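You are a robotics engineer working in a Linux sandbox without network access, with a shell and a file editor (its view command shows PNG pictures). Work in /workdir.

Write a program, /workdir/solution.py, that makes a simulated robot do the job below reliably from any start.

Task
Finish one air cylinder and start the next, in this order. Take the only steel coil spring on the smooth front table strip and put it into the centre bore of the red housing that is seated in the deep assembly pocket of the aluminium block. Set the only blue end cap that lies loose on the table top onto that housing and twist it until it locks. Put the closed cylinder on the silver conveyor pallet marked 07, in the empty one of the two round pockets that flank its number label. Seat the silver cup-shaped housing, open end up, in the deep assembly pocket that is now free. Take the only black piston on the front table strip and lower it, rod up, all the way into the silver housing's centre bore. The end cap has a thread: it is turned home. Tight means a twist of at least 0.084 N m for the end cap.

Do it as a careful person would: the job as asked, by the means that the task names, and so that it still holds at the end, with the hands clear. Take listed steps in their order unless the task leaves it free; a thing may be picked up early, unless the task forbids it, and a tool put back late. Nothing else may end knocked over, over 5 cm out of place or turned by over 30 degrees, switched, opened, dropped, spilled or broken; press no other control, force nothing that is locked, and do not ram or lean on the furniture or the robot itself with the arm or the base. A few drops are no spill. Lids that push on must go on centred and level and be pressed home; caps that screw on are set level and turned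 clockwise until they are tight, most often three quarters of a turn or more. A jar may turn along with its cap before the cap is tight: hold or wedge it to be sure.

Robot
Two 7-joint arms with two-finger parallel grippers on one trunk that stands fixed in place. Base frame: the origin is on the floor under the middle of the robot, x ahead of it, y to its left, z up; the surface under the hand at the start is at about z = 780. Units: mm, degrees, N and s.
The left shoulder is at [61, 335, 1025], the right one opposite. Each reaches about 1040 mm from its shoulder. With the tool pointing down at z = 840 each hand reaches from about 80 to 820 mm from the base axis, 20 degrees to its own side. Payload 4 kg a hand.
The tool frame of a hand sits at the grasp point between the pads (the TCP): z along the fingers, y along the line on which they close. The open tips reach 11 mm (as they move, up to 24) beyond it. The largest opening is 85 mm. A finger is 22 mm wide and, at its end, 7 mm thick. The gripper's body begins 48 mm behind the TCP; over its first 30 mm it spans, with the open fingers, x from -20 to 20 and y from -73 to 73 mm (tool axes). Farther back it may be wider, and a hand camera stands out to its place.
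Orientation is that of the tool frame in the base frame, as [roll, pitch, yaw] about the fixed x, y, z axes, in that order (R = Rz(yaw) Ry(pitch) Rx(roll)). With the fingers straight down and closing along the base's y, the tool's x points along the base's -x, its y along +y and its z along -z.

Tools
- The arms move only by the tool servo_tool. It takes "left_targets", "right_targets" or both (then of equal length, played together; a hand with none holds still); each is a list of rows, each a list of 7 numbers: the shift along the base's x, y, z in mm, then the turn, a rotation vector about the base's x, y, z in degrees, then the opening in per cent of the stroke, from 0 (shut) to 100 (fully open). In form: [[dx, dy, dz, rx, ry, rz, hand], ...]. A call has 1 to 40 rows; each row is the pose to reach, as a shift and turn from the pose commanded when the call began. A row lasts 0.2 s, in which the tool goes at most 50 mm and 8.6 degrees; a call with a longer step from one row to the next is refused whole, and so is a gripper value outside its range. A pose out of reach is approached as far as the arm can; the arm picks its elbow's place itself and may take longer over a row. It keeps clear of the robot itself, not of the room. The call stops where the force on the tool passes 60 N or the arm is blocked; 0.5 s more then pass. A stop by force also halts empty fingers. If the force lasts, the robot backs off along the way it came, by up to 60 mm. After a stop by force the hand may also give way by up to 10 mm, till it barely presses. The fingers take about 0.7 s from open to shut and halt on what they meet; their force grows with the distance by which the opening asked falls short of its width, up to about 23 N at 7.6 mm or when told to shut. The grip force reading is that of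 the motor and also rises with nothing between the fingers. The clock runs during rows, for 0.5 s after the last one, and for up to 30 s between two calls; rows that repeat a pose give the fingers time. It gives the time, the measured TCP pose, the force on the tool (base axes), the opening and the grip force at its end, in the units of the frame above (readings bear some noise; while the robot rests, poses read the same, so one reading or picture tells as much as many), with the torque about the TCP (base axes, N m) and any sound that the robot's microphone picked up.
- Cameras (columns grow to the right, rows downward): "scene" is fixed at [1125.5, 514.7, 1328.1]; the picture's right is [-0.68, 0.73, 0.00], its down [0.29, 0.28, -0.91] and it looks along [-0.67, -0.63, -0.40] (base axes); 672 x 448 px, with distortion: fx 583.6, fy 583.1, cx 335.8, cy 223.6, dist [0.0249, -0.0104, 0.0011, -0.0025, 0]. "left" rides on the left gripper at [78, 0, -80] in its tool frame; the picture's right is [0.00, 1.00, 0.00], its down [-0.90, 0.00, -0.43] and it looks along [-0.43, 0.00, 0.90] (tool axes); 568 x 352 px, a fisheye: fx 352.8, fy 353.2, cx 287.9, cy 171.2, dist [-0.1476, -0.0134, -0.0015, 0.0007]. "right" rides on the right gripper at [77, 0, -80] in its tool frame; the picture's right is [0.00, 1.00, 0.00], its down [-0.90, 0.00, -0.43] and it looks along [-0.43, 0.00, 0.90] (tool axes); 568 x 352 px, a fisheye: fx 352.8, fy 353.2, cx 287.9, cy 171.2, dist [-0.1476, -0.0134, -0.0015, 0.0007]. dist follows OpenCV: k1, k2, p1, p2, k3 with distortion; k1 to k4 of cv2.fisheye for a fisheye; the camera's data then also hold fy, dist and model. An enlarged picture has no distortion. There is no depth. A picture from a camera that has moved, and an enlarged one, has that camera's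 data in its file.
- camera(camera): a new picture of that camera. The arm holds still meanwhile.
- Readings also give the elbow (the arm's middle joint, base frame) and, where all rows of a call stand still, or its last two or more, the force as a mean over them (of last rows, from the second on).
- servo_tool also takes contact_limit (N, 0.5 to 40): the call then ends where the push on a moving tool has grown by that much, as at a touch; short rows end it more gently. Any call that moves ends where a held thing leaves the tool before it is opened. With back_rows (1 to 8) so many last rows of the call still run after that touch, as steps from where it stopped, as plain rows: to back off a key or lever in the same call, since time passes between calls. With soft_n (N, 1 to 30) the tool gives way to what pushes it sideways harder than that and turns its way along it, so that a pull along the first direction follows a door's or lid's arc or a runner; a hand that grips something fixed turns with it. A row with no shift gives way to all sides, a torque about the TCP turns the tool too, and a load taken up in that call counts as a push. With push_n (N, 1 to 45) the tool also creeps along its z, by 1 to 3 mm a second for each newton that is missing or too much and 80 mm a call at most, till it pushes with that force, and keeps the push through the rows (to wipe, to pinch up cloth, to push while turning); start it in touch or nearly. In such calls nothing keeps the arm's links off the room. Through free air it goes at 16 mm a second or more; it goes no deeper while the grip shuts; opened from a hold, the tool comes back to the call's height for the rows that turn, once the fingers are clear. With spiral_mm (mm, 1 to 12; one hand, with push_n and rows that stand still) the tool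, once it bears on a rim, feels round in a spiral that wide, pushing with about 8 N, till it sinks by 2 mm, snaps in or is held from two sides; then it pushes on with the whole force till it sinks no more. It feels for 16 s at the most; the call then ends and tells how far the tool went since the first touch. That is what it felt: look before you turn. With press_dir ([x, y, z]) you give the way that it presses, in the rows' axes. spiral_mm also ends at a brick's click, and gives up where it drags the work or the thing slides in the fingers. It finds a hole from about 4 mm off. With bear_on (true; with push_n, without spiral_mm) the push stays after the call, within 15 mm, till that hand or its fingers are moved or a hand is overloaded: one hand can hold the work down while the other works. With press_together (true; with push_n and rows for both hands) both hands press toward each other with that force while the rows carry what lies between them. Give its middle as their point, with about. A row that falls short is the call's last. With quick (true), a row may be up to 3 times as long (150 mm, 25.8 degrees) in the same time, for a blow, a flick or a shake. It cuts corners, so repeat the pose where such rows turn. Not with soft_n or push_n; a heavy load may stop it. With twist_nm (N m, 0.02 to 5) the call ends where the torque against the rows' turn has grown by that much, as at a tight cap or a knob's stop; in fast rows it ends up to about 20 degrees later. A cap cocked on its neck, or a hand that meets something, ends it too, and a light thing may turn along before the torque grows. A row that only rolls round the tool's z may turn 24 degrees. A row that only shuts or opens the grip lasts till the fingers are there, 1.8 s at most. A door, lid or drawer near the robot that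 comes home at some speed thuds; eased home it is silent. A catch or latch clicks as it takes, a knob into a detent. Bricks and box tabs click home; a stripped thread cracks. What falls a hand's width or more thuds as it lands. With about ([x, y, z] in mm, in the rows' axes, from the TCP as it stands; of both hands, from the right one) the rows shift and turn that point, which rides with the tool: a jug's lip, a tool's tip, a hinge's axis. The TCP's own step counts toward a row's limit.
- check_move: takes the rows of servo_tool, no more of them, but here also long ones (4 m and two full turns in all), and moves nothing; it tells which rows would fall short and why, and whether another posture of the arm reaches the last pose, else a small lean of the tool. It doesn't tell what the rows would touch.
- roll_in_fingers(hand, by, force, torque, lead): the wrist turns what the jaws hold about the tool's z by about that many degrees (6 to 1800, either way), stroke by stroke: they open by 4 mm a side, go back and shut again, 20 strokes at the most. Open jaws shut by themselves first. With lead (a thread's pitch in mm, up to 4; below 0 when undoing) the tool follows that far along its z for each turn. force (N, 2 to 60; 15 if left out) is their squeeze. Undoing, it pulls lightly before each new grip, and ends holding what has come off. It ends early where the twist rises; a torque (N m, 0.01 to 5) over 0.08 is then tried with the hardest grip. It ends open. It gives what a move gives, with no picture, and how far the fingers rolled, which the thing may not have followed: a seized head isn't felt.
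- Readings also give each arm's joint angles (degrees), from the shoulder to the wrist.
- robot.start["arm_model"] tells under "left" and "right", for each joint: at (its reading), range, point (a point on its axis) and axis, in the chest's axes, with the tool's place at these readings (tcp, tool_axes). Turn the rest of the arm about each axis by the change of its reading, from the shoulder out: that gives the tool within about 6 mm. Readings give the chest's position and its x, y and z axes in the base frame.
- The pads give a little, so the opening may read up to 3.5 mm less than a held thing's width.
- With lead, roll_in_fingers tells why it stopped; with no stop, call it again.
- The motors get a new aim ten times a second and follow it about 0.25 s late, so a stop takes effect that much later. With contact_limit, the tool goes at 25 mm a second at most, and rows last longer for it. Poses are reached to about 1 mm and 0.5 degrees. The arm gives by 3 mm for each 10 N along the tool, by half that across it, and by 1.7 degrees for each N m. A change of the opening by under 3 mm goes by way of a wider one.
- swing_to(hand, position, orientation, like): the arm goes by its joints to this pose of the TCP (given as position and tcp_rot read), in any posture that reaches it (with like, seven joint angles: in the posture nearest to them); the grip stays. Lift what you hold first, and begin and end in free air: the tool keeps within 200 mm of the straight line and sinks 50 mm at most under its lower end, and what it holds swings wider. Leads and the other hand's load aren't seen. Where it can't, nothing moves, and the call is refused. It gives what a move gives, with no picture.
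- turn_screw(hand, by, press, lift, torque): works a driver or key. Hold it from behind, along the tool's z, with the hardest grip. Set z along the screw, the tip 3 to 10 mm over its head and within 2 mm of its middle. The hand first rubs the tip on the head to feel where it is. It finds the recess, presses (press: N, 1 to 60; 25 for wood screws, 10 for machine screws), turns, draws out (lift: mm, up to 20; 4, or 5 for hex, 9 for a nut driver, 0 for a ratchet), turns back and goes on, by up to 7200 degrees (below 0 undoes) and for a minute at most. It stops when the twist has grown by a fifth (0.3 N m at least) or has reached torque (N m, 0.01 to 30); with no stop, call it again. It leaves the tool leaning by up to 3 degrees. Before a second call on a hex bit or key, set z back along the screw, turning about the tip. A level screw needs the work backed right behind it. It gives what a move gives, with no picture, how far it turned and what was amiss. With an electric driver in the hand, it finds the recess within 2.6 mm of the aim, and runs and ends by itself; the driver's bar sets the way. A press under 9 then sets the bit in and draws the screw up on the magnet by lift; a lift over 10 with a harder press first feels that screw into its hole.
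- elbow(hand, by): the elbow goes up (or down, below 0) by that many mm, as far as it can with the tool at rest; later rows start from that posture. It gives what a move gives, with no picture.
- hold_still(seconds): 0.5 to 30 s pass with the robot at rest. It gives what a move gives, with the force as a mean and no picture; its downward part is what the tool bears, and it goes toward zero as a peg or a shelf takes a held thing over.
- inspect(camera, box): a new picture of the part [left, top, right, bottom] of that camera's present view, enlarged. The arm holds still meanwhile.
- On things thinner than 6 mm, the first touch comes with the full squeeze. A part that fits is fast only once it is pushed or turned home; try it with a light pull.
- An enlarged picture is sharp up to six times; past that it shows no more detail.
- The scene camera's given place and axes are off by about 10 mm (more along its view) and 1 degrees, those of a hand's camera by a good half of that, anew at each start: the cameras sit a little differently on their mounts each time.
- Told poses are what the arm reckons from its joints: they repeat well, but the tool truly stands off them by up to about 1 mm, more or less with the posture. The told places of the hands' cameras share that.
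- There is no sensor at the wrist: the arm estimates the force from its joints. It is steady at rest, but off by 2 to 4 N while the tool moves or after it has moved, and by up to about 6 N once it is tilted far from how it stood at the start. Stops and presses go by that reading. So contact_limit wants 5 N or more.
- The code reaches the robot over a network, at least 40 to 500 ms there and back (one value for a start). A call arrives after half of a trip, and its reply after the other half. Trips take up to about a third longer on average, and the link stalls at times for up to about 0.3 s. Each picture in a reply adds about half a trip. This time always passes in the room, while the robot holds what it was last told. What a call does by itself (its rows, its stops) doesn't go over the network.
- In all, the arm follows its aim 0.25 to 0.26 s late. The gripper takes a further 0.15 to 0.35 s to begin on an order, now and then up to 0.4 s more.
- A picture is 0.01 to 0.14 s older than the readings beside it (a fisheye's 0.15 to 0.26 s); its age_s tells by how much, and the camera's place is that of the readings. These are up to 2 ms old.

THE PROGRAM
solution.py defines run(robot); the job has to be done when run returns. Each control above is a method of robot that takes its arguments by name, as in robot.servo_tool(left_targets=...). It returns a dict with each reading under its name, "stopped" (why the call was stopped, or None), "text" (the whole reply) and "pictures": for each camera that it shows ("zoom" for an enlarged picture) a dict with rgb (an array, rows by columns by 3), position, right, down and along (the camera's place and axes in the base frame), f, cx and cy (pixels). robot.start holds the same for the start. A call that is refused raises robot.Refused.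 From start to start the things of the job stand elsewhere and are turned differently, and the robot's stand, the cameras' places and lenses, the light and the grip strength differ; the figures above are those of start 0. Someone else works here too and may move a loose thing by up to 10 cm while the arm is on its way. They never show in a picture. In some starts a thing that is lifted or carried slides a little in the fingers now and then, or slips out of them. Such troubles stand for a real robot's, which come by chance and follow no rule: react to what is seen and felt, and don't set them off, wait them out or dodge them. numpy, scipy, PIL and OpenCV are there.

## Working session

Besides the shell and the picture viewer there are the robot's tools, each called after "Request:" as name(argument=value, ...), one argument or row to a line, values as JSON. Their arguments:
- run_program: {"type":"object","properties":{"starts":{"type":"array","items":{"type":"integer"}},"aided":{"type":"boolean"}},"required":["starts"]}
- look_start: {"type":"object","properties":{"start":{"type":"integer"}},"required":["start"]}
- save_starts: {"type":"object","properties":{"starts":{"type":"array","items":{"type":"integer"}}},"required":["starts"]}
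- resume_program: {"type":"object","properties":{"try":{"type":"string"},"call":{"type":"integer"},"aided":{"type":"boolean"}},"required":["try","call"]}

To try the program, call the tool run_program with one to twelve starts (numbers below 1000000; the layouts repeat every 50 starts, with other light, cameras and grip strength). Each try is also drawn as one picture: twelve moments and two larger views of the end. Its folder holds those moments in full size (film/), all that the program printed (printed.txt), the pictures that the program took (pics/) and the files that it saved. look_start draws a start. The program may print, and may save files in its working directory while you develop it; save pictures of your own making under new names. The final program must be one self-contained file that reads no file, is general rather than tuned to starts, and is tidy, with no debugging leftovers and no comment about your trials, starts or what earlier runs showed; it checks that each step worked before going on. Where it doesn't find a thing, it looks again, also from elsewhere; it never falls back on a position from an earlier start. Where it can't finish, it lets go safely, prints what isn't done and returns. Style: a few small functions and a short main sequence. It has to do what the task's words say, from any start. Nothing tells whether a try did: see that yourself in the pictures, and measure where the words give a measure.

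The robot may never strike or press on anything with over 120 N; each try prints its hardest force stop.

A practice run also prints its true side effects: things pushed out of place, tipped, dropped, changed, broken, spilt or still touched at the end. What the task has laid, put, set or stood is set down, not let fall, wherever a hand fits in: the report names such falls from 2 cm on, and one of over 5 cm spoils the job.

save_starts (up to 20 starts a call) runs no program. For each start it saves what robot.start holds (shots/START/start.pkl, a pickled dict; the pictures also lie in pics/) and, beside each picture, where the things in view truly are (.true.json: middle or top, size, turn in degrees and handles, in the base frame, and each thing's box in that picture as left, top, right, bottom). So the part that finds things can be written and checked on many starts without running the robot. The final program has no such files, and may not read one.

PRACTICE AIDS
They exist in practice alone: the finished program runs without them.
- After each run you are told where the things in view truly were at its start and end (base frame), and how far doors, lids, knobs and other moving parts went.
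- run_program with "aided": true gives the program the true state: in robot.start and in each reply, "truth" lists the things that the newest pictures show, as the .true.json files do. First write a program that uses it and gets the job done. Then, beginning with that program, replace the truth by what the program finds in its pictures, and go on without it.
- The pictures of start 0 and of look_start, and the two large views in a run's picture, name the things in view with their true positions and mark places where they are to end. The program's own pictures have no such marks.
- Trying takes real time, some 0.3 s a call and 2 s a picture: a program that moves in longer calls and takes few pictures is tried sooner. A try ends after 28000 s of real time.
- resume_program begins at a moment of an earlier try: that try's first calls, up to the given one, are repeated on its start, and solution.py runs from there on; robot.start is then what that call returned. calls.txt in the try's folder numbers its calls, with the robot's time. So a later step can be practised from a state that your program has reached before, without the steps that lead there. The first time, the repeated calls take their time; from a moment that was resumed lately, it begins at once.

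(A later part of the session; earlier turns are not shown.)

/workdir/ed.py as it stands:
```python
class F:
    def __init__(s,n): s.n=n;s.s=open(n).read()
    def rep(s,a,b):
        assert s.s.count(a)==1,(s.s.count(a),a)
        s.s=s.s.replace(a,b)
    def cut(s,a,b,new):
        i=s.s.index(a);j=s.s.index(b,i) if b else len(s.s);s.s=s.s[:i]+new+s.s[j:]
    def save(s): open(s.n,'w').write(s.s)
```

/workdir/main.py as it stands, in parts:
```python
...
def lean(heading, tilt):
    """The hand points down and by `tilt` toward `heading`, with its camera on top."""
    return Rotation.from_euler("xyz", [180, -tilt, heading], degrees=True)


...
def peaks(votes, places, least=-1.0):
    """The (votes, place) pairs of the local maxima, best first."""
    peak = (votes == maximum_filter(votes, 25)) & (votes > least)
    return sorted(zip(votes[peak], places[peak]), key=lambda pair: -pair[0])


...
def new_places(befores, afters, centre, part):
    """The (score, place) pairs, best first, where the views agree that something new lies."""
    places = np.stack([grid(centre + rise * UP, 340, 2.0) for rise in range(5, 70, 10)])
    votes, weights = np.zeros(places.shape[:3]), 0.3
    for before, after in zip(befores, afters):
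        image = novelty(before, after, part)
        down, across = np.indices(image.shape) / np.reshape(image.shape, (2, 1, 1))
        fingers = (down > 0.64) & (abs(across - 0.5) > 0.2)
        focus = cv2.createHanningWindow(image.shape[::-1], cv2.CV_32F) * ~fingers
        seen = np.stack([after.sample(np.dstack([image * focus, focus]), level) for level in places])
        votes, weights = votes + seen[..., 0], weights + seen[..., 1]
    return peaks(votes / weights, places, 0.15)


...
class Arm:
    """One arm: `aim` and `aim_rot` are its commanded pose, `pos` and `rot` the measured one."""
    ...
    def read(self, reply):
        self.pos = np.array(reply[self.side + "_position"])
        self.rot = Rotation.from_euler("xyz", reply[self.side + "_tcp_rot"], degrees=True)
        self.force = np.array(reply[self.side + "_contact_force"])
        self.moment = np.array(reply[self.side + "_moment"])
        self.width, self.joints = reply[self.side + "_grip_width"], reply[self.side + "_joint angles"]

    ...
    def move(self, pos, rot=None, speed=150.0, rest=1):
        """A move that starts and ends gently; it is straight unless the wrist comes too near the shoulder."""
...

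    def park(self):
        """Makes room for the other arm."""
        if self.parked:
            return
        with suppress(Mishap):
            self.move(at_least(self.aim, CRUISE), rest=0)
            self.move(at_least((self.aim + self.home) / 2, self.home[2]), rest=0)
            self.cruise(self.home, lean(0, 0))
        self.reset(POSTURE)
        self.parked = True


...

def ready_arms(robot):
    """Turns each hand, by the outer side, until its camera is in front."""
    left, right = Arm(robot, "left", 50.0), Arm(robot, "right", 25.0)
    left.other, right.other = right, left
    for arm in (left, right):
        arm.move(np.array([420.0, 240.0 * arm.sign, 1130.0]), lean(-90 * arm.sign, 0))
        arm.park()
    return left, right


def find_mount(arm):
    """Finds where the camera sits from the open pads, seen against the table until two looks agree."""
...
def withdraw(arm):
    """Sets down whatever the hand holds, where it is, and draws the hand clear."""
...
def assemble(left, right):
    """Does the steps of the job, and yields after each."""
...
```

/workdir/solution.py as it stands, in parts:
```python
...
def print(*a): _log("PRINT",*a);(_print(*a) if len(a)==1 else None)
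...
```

```bash
cd /workdir && sed -n 660,960p main.py; cat tail.py
```

```text
def examine(arm, part, place):
    """The pose in which the part best fits what is at that place, seen from above and from all round."""
    rot, views = arm.stance(place), []
    ring = spin(heading_of(place - arm.shoulder) + np.arange(0, 360, 72)[:, None]).apply([-80.0, 0.0, 0.0])
    for offset in (np.zeros(3), *ring):
        eye = arm.viewpoint(place + offset, rot, 200.0)
        if arm.reaches(eye, rot):
            arm.travel(eye, rot)
            views.append(arm.zoom(place, girth(part) + 20))
    return fit_pose(views, part, place)


def suspects(part, areas, origin):
    """Examines what is new in these areas, and the place where the part stood: (novelty, area, pose)."""
    for area in areas[::-1]:
        news = new_places(area.views, look_over(area), np.mean(area.stations, axis=0), part)[:4]
        news = [(0.35 if norm((place - origin)[:2]) < 15 + girth(part) / 2 else score, place)
                for score, place in news + [(0.0, origin)] * (area is areas[0])]
        for score, place in sorted(news, key=lambda pair: -pair[0]):
            with suppress(Mishap):
                yield score, area, examine(area.arm, part, place)


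def locate(part, areas, origin):
    """The area where a lost part lies, and its pose: the first sure match, else the best fair one."""
    for _ in range(2):
        fair = []
        for score, area, pose in suspects(part, areas, origin):
            if pose.quality > max(0.35, 0.92 - score):
                return area, pose
            if pose.quality > max(0.35, 0.78 - score):
                fair.append((score + pose.quality, area, pose))
        if fair:
            return max(fair, key=lambda match: match[0])[1:]
    raise Failed(f"the {part.name} is lost and nowhere to be seen")


# ---------------------------------------------------------------- handling parts

def grip_point(top, rot, width, bite, back=4.0):
    """The TCP at which the pads' lowest corners are `bite` under the top and `back` behind its middle."""
    ahead = np.cross(UP, rot.apply([0, 1, 0]))
    return top - bite * UP - back * ahead - rot.apply([-11.0, 0.0, tip_reach(width)])


def reach_round(arm, grips, drop):
    """Comes down at one grip after another until the fingers find room, else at the roomiest; gives that grip."""
    def shortfall(grip):
        arm.move(at_least(arm.aim, grip.pos[2] + drop), rest=0)
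        arm.opening = grip.width + 9
        arm.travel(grip.pos + drop * UP, grip.rot, 80.0)
        arm.lower(drop)
        return arm.pos[2] - grip.pos[2]

    tried = []
    for grip in grips:
        tried.append((shortfall(grip), grip))
        if tried[-1][0] < 2:
            return grip
    if len(tried) < 2:
        raise Mishap("the fingers find no room")
    grip = min(tried, key=lambda pair: pair[0])[1]
    shortfall(grip)
    return grip


def withdraw(arm):
    """Sets down whatever the hand holds, where it is, and draws the hand clear."""
    if arm.parked:
        return
    with suppress(Mishap):
        arm.grip(arm.opening)
        if arm.holding:
            arm.lower(arm.aim[2] - TABLE)
            arm.grip(arm.width + 8)
        arm.move(arm.aim + 30 * UP)
    arm.park()


def pick(arm, part, top, swerves):
    """Grips the upright part with the hand turned by one of these angles; gives its top in the tool frame."""
    leans = [spin(swerve) * arm.aim_rot for swerve in swerves]
    grips = [Grip(grip_point(top, rot, part.width, part.bite), rot, part.width) for rot in leans]
    grips = [grip for grip, swerve in zip(grips, swerves) if not swerve or arm.descends(grip.pos, grip.rot)]
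    grip = reach_round(arm, grips, part.bite + 20)
    if arm.pos[2] - grip.pos[2] > part.bite / 2:
        raise Mishap(f"the fingers have no room beside the {part.name}")
    arm.grip(part.width - 8)
    if abs(arm.width - part.width) > 3:
        raise Mishap(f"the fingers missed the {part.name}")
    return arm.rot.inv().apply(top - arm.pos) * [1, 0, 1]


def carry(part, hold, seat):
    """Brings the held part, low and slowly, to where the camera sees the seat."""
    arm, above = seat.arm, part.height * UP - seat.rot.apply(hold)
    clearance = 30 if seat.centre[0] - arm.aim[0] > FITTINGS else 70
    arm.move(at_least(arm.aim + 20 * UP, TABLE + clearance + above[2]), speed=50.0)
    if norm((arm.aim - seat.centre)[:2]) > norm((seat.gate - seat.centre)[:2]):
        arm.move(at_least(seat.gate + above, arm.aim[2]), seat.rot, CARRY)
    arm.move(arm.viewpoint(seat.centre, seat.rot), seat.rot, CARRY)


def enters(arm, goal, entry, slack):
    """Lowers the TCP to the goal, and tells whether it followed to within `slack`."""
    arm.move(goal + (entry + 4) * UP, speed=40.0)
    for height in sorted({max(entry - 5, 0), 0}, reverse=True):
        arm.move(goal + height * UP, speed=20.0)
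        if arm.pos[2] - arm.aim[2] > slack:
            return False
    return True


def insert(part, hold, seat):
    """Lowers the held part into the seat, feeling round for it where it catches, and lets go."""
    arm = seat.arm
    goal, entry = seat.centre + part.release * UP - arm.rot.apply(hold), part.height - part.release
    arm.move(at_least(goal, arm.aim[2]), speed=CARRY)
    if part.release > part.rise:
        # A steady push would wedge the fingers in the bore, so the part is tried at one place after another.
        if not any(enters(arm, goal + spin(137.5 * k).apply([0.6 * k ** 0.5, 0, 0]), entry, 2.0) for k in range(30)):
            raise Mishap(f"the {part.name} doesn't go in")
    elif not enters(arm, goal, entry, 1.5):
        arm.play(np.zeros((3, 3)), np.zeros((3, 3)), push_n=8.0, spiral_mm=5.0, press_dir=[0, 0, -1])
    arm.grip(1.3 * part.width + 4)
    arm.move(arm.aim + 45 * UP, speed=80.0)
    arm.reset(arm.joints)


def clear_of(level, pos, rot, width):
    """That place of the TCP, raised until the pads' corners and the gripper's body are over the level."""
    corners = [(-11.0, 0.0, tip_reach(width)), (11.0, 0.0, tip_reach(width)), (-56.0, 0.0, -64.0)]
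    return at_least(pos, level + 1.5 - rot.apply(corners)[:, 2].min())


def fallen_grips(area, part, pose):
    """The ways to grip a fallen part; first those that can stand it up."""
    waist = pose.centre + (part.height / 2 - part.waist) * pose.axis
    heading = area.heading if slant_of(pose.axis) > 165 else heading_of(pose.axis)
    for turn, (least, shift) in product((0, 180, 90, -90), ((part.tilts[0], 0), (0, 0), (0, -9), (0, 9))):
        for tilt in range(least, 50, 6):
            rot = lean(heading + turn, tilt)
            width = extent(part, pose.axis, rot.apply([0, 1, 0]))
            goal = (pose.centre if turn % 180 else waist) - rot.apply([shift, 0, tip_reach(width) - 7])
            if area.arm.descends(goal, rot):
                yield Grip(clear_of(area.spot[2], goal, rot, width), rot, width)
                break


def righting_lean(area, part, axis):
    """The lean at the free spot from which the held part tips upright, else one that lays it on its side."""
    def slant(rot):
        angle = slant_of(rot.apply(axis))
        return min(angle, 180 - angle) if part is SPRING else angle

    leans = [lean(area.heading, tilt) for tilt in range(-18, part.tilts[1] + 1, 2)]
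    leans = [rot for rot in leans if area.arm.reaches(area.spot, rot)]
    tips_up = min(map(slant, leans)) < slant_of([girth(part), 0.0, part.height]) + 10
    return min(leans, key=lambda rot: slant(rot) if tips_up else abs(slant(rot) - 90))


def stand_up(area, part, pose):
    """Takes a fallen part to the free spot and sets it down there, as upright as the hand can."""
    arm = area.arm
    width = reach_round(arm, fallen_grips(area, part, pose), 50.0).width
    arm.grip(0.0)
    if not arm.holding:
        raise Mishap(f"the fingers missed the fallen {part.name}")
    hold, axis = arm.rot.inv().apply([pose.centre - arm.pos, pose.axis])
    rot = righting_lean(area, part, axis)
    goal = area.spot + extent(part, rot.apply(axis), UP) / 2 * UP - rot.apply(hold)
    arm.move(arm.aim + 25 * UP, speed=50.0)
    arm.travel(clear_of(area.spot[2], goal, rot, width) + 20 * UP, rot, CARRY)
    arm.lower(20.0)
    arm.grip(width + 10)
    arm.move(at_least(arm.aim + 50 * UP, CRUISE), speed=80.0)


def recover(part, areas, origin):
    """Finds a lost part, stands it up if it has fallen over, and gives the middle of its top."""
    for _ in range(10):
        try:
            area, pose = locate(part, areas, origin - part.height / 2 * UP)
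            if slant_of(abs(pose.axis) if part is SPRING else pose.axis) < 12:
                return at_least(pose.centre + part.height / 2 * UP, TABLE + part.height)
            stand_up(area, part, pose)
        except Mishap as mishap:
            print(f"Trying again: {mishap}.")
            for area in areas:
                withdraw(area.arm)
    raise Failed(f"the {part.name} can't be got back")


def seated(part, seat, top):
    """Whether the part is home in the seat when the middle of its top is there."""
    return top is not None and norm((top - seat.centre)[:2]) < 4 and top[2] - seat.centre[2] < part.rise + 1.7


def put(part, seat, areas, stations):
    """Finds the part and takes it to its seat, again if need be, until it is home; gives its top there."""
    arm, areas = seat.arm, [area._replace(views=look_over(area)) for area in areas]
    depth = 4.0 * (part.width > 30)
    top = origin = search(arm, part.far, part.near, stations, depth * (part is CYLINDER))
    if origin is None:
        raise Failed(f"the {part.name} is nowhere to be seen")
    for attempt in range(10):
        try:
            hold = pick(arm, part, top, np.roll(SWERVES, 1 - attempt) if attempt else [0])
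            carry(part, hold, seat)
            seat = measure_seat(seat)
            insert(part, hold, seat)
        except Mishap as mishap:
            print(f"Trying again: {mishap}.")
            withdraw(arm)
        top = measure(arm, part.near, seat.centre + part.rise * UP, seat.rot, depth)
        if not seated(part, seat, top):
            guess = recover(part, areas, origin)
            top = measure(arm, part.near, guess, arm.stance(guess), depth / 2)
            top = guess if top is None else top
        if seated(part, seat, top):
            return top
    raise Failed(f"the {part.name} doesn't go home")


def stroke(arm, centre):
    """Turns a sixth of a turn clockwise; gives the mean twist, from the torque and from the arm's wind-up."""
    readings = []
    for _ in range(12):
        arm.orbit(centre, -5)
        readings.append(arm.moment[2] + np.cross(arm.aim - centre, arm.force)[2] / 1000)
        readings.append((arm.rot * arm.aim_rot.inv()).as_rotvec(degrees=True)[2] / WIND_UP)
    return np.mean(readings)


def twist_cap(arm, top):
    """Turns the cap clockwise under both fingertips, whose push wedges the housing in its pocket."""
    rot = spin(30) * arm.stance(top)
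    touch = grip_point(top, rot, 28.0, 0.0, back=3.0)
    # The arm gives way outward as well as upward, so the push aims a little toward the shoulder.
    press = lean(heading_of(top - arm.shoulder), -10).apply(UP)
    arm.grip(28.0)
    arm.move(touch + 8 * UP, rot)
    give, twists = 15.0, []
    for count in range(12):
        free = stroke(arm, top)
        arm.move(touch + 8 * UP, rot)
        arm.move(touch + give * press, speed=30.0)
        twists.append(stroke(arm, top + give * press) - free)
        give = min(give + 32 - arm.force[2], 34)
        arm.move(arm.pos + 8 * UP, speed=40.0)
        arm.move(touch + 8 * UP, rot)
        print("twist", give, np.round(twists, 2), round(free, 2))
        if count > 3 and np.mean(twists[-3:]) > TIGHT:
            return
    raise Failed("the end cap doesn't get tight")


def assemble(left, right):
    """Does the steps of the job, and yields after each."""
    find_mount(left)
    left.park()
    pocket = find_pallet_pocket(left)
    pallet = lay_out(left, pocket.centre, OVER_PALLET, (0, 0), -35)
    find_mount(right)
    rim = find_red_housing(right)
    table = lay_out(right, np.array([*rim.centre[:2], TABLE]), OVER_TABLE, (-360, 90), -30)

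    def fetch(part, seat, stations=OVER_STRIP):
        return put(part, seat, [table], [(x, y, TABLE + part.height) for x, y in stations])

    yield fetch(SPRING, rim)
    cap = fetch(CAP, rim, OVER_FITTINGS + OVER_STRIP)
    yield twist_cap(right, cap)
    yield put(CYLINDER, pocket, [table, pallet], [cap])
    yield fetch(HOUSING, rim._replace(shape=POCKET, centre=rim.centre - HOUSING.rise * UP))
    yield fetch(PISTON, rim._replace(shape=SILVER_RIM))


def run(robot):
    steps = ["spring into the red housing", "end cap on and tight", "cylinder onto pallet 07",
             "silver housing into the block", "piston into the silver housing"]
    arms = ready_arms(robot)
    try:
        for _ in assemble(*arms):
            steps.pop(0)
    except (Failed, robot.Refused) as reason:
        print(f"Stopped: {reason}. Not done: {'; '.join(steps)}.")
    for arm in arms:
        withdraw(arm)


# ======== debug hooks
import pickle, traceback
np.set_printoptions(suppress=True, linewidth=200, legacy='1.25')
_LOG=[];_FITS=[];_S={'n':0,'pic':0}
def _log(*a): _LOG.append(f"[{_S['n']} t{_S.get('t',0):.0f}] "+' '.join(str(x) for x in a))
def _nm(shape): return next((k for k,v in globals().items() if v is shape and k.isupper()),shape.tone)
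_print=print
def print(*a): _log("PRINT",*a);(_print(*a) if len(a)==1 else None)
_fit=fit_rings
def fit_rings(view,shape,guess,*a,**k):
    f=_fit(view,shape,guess,*a,**k);st=[s.name for s in traceback.extract_stack() if not s.name.startswith(('_','<'))][-3:-1]
    _log('  fit#%d'%len(_FITS),'/'.join(st),_nm(shape),'pic',_S['pic'],f.centre.round(1),'d',(f.centre-guess).round(1),'q %.2f'%f.quality)
    _FITS.append(dict(data={k:v for k,v in view.data.items() if k!='rgb'},pic=_S['pic'],mount=view.mount,shape=_nm(shape),guess=guess,a=a,k=k,fit=tuple(f),by=st,truth=_S.get('truth')));return f
_vi=View.__init__
def _v(self,data,mount): _vi(self,data,mount);self.mount=mount
View.__init__=_v
def _near(p,r=60):
    return ['%s %d,%d,%d y%d t%d'%(t['name'][:3],*t['centre'],t['yaw'],t['tilt']) for t in _S.get('truth') or [] if 'centre' in t and 'tilt' in t and t['name'] in('coil spring','end cap','cylinder housing','piston') and norm((np.array(t['centre'])-p)[:2])<r]
def _wrap(name):
    f=getattr(Arm,name)
    def _w(self,*a,**k):
        r=f(self,*a,**k);_log('   ',name,a if name!='settle' else (self.pos-a[0]).round(1),'' if r is None else r,'pos',self.pos,'err',(self.pos-self.aim).round(1),'F',self.force,'w',self.width,_near(self.pos,30) if name!='settle' else '');return r
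    setattr(Arm,name,_w)
for _n in('lower','grip'): _wrap(_n)
_NM={'spring':'coil spring','end cap':'end cap','piston':'piston'}
def _true(part,p):
    c=[t for t in _S.get('truth') or [] if t['name']==_NM.get(part.name,'cylinder housing')]
    return min(c,key=lambda t:norm(np.array(t['centre'])-p)) if c else None
_POSES=[];_NEW=[]
def _wrapf(name):
    f=globals()[name]
    def _w(*a,**k):
        if name not in('fit_pose','new_places','reach_round'): _log(name,*[x.name for x in a if isinstance(x,Part)],*[x.side for x in a if isinstance(x,Arm)])
        r=f(*a,**k)
        if name=='triangulate': _log('  mount',a[0].arm.mount.round(2),r.centre.round(1))
        if name=='carry':
            A=a[2].arm;c=A.pos+A.rot.apply(a[1])-(a[0].height/2+2.15*(a[0] is CYLINDER))*UP;t=_true(a[0],c)
            if t: _log('  slide',a[0].name,(t['centre']-c).round(1),'tilt',t['tilt'])
        if name=='reach_round': _log('  reach_round',r.pos.round(1),r.rot.as_euler('xyz',degrees=True).round(),a[0].pos)
        if name=='fit_pose':
            t=_true(a[1],r.centre);_log('  pose#%d'%len(_POSES),r.centre.round(1),'tilt %.0f head %.0f score %.1f q %.2f'%(np.degrees(np.arccos(r.axis[2])),heading_of(r.axis),r.score,r.quality),t and (t['centre'],t['tilt']))
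            _POSES.append(dict(views=[(v.data,v.mount) for v in a[0]],part=a[1].name,guess=a[2],truth=t))
        if name=='new_places':
            _log('  new',[(round(float(x),2),p.round()) for x,p in r[:4]]);_NEW.append(([(v.data,v.mount) for v in a[0]],[(v.data,v.mount) for v in a[1]],a[2],a[3].name))
        return r
    globals()[name]=_w
for _n in('find_mount','triangulate','search','find_red_housing','find_pallet_pocket','pick','carry','insert','twist_cap','recover','stand_up','fit_pose','new_places','reach_round','withdraw','look_over'):
    if _n in globals(): _wrapf(_n)
class _Robot:
    def __init__(s,r): s.r=r;s.start=r.start;s.Refused=r.Refused
    def __getattr__(s,n):
        def _c(**k):
            r=getattr(s.r,n)(**k);_S['n']+=1;_S['t']=r.get('time_s',_S.get('t',0))
            if r.get('pictures'): _S['pic']=_S['n']
            for sd in('left','right'):
                j=r.get(sd+'_joint angles')
                if j and (j[5]<-5 or j[1]<3 or abs(j[4])>110 or r[sd+'_elbow'][2]<1100) and _S.get('w'+sd,-99)<_S['n']-25: _S['w'+sd]=_S['n'];_log('  POSTURE',sd,np.round(j),r[sd+'_position'],r[sd+'_tcp_rot'])
            if r.get('truth'): _S['truth']=r['truth']
            x=[l for l in r['text'].split('\n') if not l.startswith(('left_','right_','chest','time'))]
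            if n=='servo_tool' and (r['stopped'] or 'spiral_mm' in k or any(w in r['text'] for w in('sound','reach','thud','click'))): _log('  !!',[l[:90] for l in x if 'joints allow' not in l],r['left_position'],r['right_position'],np.round(r['right_joint angles']) if 'reach' in r['text'] else '')
            return r
        return _c
_run=run
def run(robot):
    robot=_Robot(robot)
    try: _run(robot)
    except Exception as e: _log(traceback.format_exc());print(repr(e)[:90])
    open('log.txt','w').write('\n'.join(_LOG)+'\n');pickle.dump(_FITS,open('fits.pkl','wb'))
    if _POSES or _NEW: pickle.dump((_POSES,_NEW),open('poses.pkl','wb'))
```

```bash
cd /workdir && cat nv.py ck.py lg.sh; ls | head -80; python nv.py 2>&1 | tail -60
```

```text
import re,glob,sys,numpy as np
for f in sorted(sum([glob.glob(f'runs/{p}/log.txt') for p in sys.argv[1:]],[])):
    news=[];out=[];part=''
    for l in open(f):
        m=re.search(r'\] recover (.*)',l)
        if m: part=m.group(1).split()[-1][:3]
        if '  new ' in l: news=[(float(a),np.array([float(x) for x in b.split(',')])) for a,b in re.findall(r'\(([\d.]+), array\(\[([^\]]*)\]',l)]
        m=re.search(r'pose#(\d+) \[([^\]]*)\] tilt (\d+) .* q ([-\d.]+) \(\[([^\]]*)\], (\d+)',l)
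        if m:
            c=np.array(m.group(2).split(),float);t=np.array(m.group(5).split(','),float)
            n=min(news,key=lambda n:np.linalg.norm((n[1]-c)[:2])) if news else None
            n=n[0] if n and np.linalg.norm((n[1]-c)[:2])<45 else 0
            ok=np.linalg.norm(c-t)<6
            out.append(f"{'T' if ok else 'f'}:{part} n{n} q{m.group(4)}"+(f" t{m.group(3)}/{m.group(6)}" if ok else ''))
    if out: print(f[5:-8],' | '.join(out))
import re,glob,sys
for f in sorted(sum([glob.glob(f'runs/{p}/log.txt') for p in sys.argv[1:]],[])):
    L=open(f).read().split('\n');rel=[];spr='';tw=''
    for l in L:
        if 'twist_cap' in l: rel=rel[-1:]
        if 'PRINT twist' in l: tw=re.sub(' +',' ',l.split('twist')[1])
        if '  grip' in l:
            c=re.search(r"'cyl [^']* y(-?\d+)",l);e=re.search(r"'end [^']* y(-?\d+)",l);s=re.search(r"'coi \d+,-?\d+,(9\d+) y-?\d+ (t\d+)",l)
            if c and e: rel.append((int(c[1])-int(e[1]))%360)
            if s: spr=s[1]+s[2]
    print(f[5:-8],'travel',rel and (rel[-1]-rel[0])%360,'spring',spr,tw[tw.find('['):],'SP',sum('since the first' in l for l in L),'POST',sum('POSTURE' in l for l in L),'!!',sum('!!' in l and 'since the' not in l for l in L))
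#!/bin/bash
# lg.sh run [from-call]
grep -v "fit#\|look_over\|  lower\|triangulate\|find_\|search \|withdraw\| carry \| insert \|seated \|mount\|PRINT Trying" runs/$1/log.txt | awk -v a=${2:-0} -v b=${3:-99999} '{n=substr($1,2)+0; if(n>=a && n<=b)print}' | sed -e 's/; the commanded pose[^]]*//' -e 's/stopped in row/row/' -e 's/\[49[0-9.]*, 4[12][0-9.]*, 10[78][0-9.]*\]//' -e 's/\[50[0-9.]*, 4[12][0-9.]*, 10[78][0-9.]*\]//' -e 's/ err \[[^]]*\]//' -e 's/  */ /g' | cut -c1-170
base.py
cal.py
ck.py
cr.py
dbg.py
drops.py
e1.py
e10.py
e11.py
e12.py
e2.py
e3.py
e4.py
e5.py
e6.py
e7.py
e8.py
e9.py
ed.py
ex1.py
ex10.py
ex11.py
ex12.py
ex13.py
ex14.py
ex15.py
ex16.py
ex2.py
ex3.py
ex4.py
ex5.py
ex6.py
ex7.py
ex8.py
ex9.py
exc.py
fq.py
fz.py
go.py
hm.npz
hm.py
ld.py
lg.sh
lib.py
lst.py
lst2.py
main.py
main_v1.py
main_v2.py
main_v3.py
main_v4.py
main_v5.py
mont.py
nv.py
ov.py
pics
pk.py
runs
shots
solution.py
st.py
start0
t1.py
t10.py
t11.py
t12.py
t13.py
t14.py
t15.py
t16.py
t2.py
t3.py
t4.py
t5.py
t6.py
t7.py
t8.py
t9.py
tail.py
tw.py
```

```bash
cd /workdir && python nv.py '04[3-8]*' | cut -c1-260
```

```text
046_start10 T:spr n0.67 q0.73 t4/0 | T:pis n0 q0.79 t0/0
046_start13 f:spr n0 q0.02 | f:spr n0 q0.02
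046_start14 T:spr n0.64 q0.76 t2/0 | T:hou n0.83 q0.74 t1/0 | T:pis n0.89 q0.74 t0/0
046_start15 T:cap n0.44 q0.83 t13/14 | T:cap n0.47 q0.81 t8/0
047_start13 T:spr n0.6 q0.82 t2/180
047_start15 T:spr n0.58 q0.78 t4/0
047_start18 T:cyl n0.69 q0.79 t7/7 | T:pis n0.65 q0.68 t1/0
048_start56 T:spr n0.48 q0.70 t2/0
048_start57 T:hou n0.61 q0.76 t2/0 | T:hou n0.48 q0.84 t17/19 | T:hou n0.6 q0.77 t0/0
048_start59 f:cyl n0.31 q0.20 | T:cyl n0.15 q0.64 t180/0 | T:cyl n0.54 q0.81 t27/26 | f:cyl n0.29 q0.20 | T:cyl n0.16 q0.62 t180/0 | T:cyl n0.66 q0.82 t2/0 | T:pis n0.66 q0.74 t1/0
048_start64 T:spr n0.56 q0.76 t3/180 | T:spr n0.57 q0.77 t3/0 | T:hou n0.51 q0.76 t19/19 | T:hou n0.6 q0.75 t0/0
```

```bash
cd /workdir && python - <<'E'
from ed import F
f=F('main.py')
f.rep('return peaks(votes / weights, places, 0.15)','return peaks(votes / weights, places, 0.25)')
f.rep('''        print("twist", give, np.round(twists, 2), round(free, 2))\n''','')
f.rep('''def ready_arms(robot):
    """Turns each hand, by the outer side, until its camera is in front."""
    left, right = Arm(robot, "left", 50.0), Arm(robot, "right", 25.0)
    left.other, right.other = right, left
    for arm in (left, right):
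        arm.move(np.array([420.0, 240.0 * arm.sign, 1130.0]), lean(-90 * arm.sign, 0))
        arm.park()
    return left, right


''','')
f.rep('''    def park(self):
''','''    def unfold(self):
        """Turns the hand, by the outer side, until its camera is in front."""
        self.move(np.array([420.0, 240.0 * self.sign, 1130.0]), lean(-90 * self.sign, 0))
        self.park()

    def park(self):
''')
f.rep('''    find_mount(left)
    left.park()
''','''    left.unfold()
    right.unfold()
    find_mount(left)
    left.park()
''')
f.rep('''    arms = ready_arms(robot)
    try:
        for _ in assemble(*arms):
''','''    left, right = Arm(robot, "left", 50.0), Arm(robot, "right", 25.0)
    left.other, right.other = right, left
    try:
        for _ in assemble(left, right):
''')
f.rep('''    for arm in arms:
        withdraw(arm)
''','''    withdraw(left)
    withdraw(right)
''')
f.save()
E
python - <<'E'
import ast,collections,re
src=open('/workdir/main.py').read()
t=ast.parse(src)
names=collections.Counter(n.id for n in ast.walk(t) if isinstance(n,ast.Name) and isinstance(n.ctx,ast.Load))
attrs=collections.Counter(n.attr for n in ast.walk(t) if isinstance(n,ast.Attribute) and isinstance(n.ctx,ast.Load))
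for n in ast.walk(t):
    if isinstance(n,(ast.FunctionDef,ast.ClassDef)) and not names[n.name] and not attrs[n.name]: print('unused def',n.name)
    if isinstance(n,ast.Name) and isinstance(n.ctx,ast.Store) and not names[n.id] and n.id!='_': print('unused var',n.id,n.lineno)
    if isinstance(n,ast.Attribute) and isinstance(n.ctx,ast.Store) and not attrs[n.attr]: print('unused attr',n.attr,n.lineno)
    if isinstance(n,ast.FunctionDef):
        used={x.id for x in ast.walk(n) if isinstance(x,ast.Name) and isinstance(x.ctx,ast.Load)}
        for a in n.args.args:
            if a.arg not in used: print('unused arg',n.name,a.arg)
        for x in ast.walk(n):
            if isinstance(x,ast.Name) and isinstance(x.ctx,ast.Store) and x.id not in used and x.id!='_': print('unused local',n.name,x.id)
print(max(map(len,src.split('\n'))), len(src.split('\n')))
E
cd /workdir && cp main.py solution.py && tail -45 main.py
```

```text
unused def run
unused def __init__
unused def __init__
unused arg viewpoint self
126 947
        arm.move(touch + give * press, speed=30.0)
        twists.append(stroke(arm, top + give * press) - free)
        give = min(give + 32 - arm.force[2], 34)
        arm.move(arm.pos + 8 * UP, speed=40.0)
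        arm.move(touch + 8 * UP, rot)
        if count > 3 and np.mean(twists[-3:]) > TIGHT:
            return
    raise Failed("the end cap doesn't get tight")


def assemble(left, right):
    """Does the steps of the job, and yields after each."""
    left.unfold()
    right.unfold()
    find_mount(left)
    left.park()
    pocket = find_pallet_pocket(left)
    pallet = lay_out(left, pocket.centre, OVER_PALLET, (0, 0), -35)
    find_mount(right)
    rim = find_red_housing(right)
    table = lay_out(right, np.array([*rim.centre[:2], TABLE]), OVER_TABLE, (-360, 90), -30)

    def fetch(part, seat, stations=OVER_STRIP):
        return put(part, seat, [table], [(x, y, TABLE + part.height) for x, y in stations])

    yield fetch(SPRING, rim)
    cap = fetch(CAP, rim, OVER_FITTINGS + OVER_STRIP)
    yield twist_cap(right, cap)
    yield put(CYLINDER, pocket, [table, pallet], [cap])
    yield fetch(HOUSING, rim._replace(shape=POCKET, centre=rim.centre - HOUSING.rise * UP))
    yield fetch(PISTON, rim._replace(shape=SILVER_RIM))


def run(robot):
    steps = ["spring into the red housing", "end cap on and tight", "cylinder onto pallet 07",
             "silver housing into the block", "piston into the silver housing"]
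    left, right = Arm(robot, "left", 50.0), Arm(robot, "right", 25.0)
    left.other, right.other = right, left
    try:
        for _ in assemble(left, right):
            steps.pop(0)
    except (Failed, robot.Refused) as reason:
        print(f"Stopped: {reason}. Not done: {'; '.join(steps)}.")
    withdraw(left)
    withdraw(right)
```

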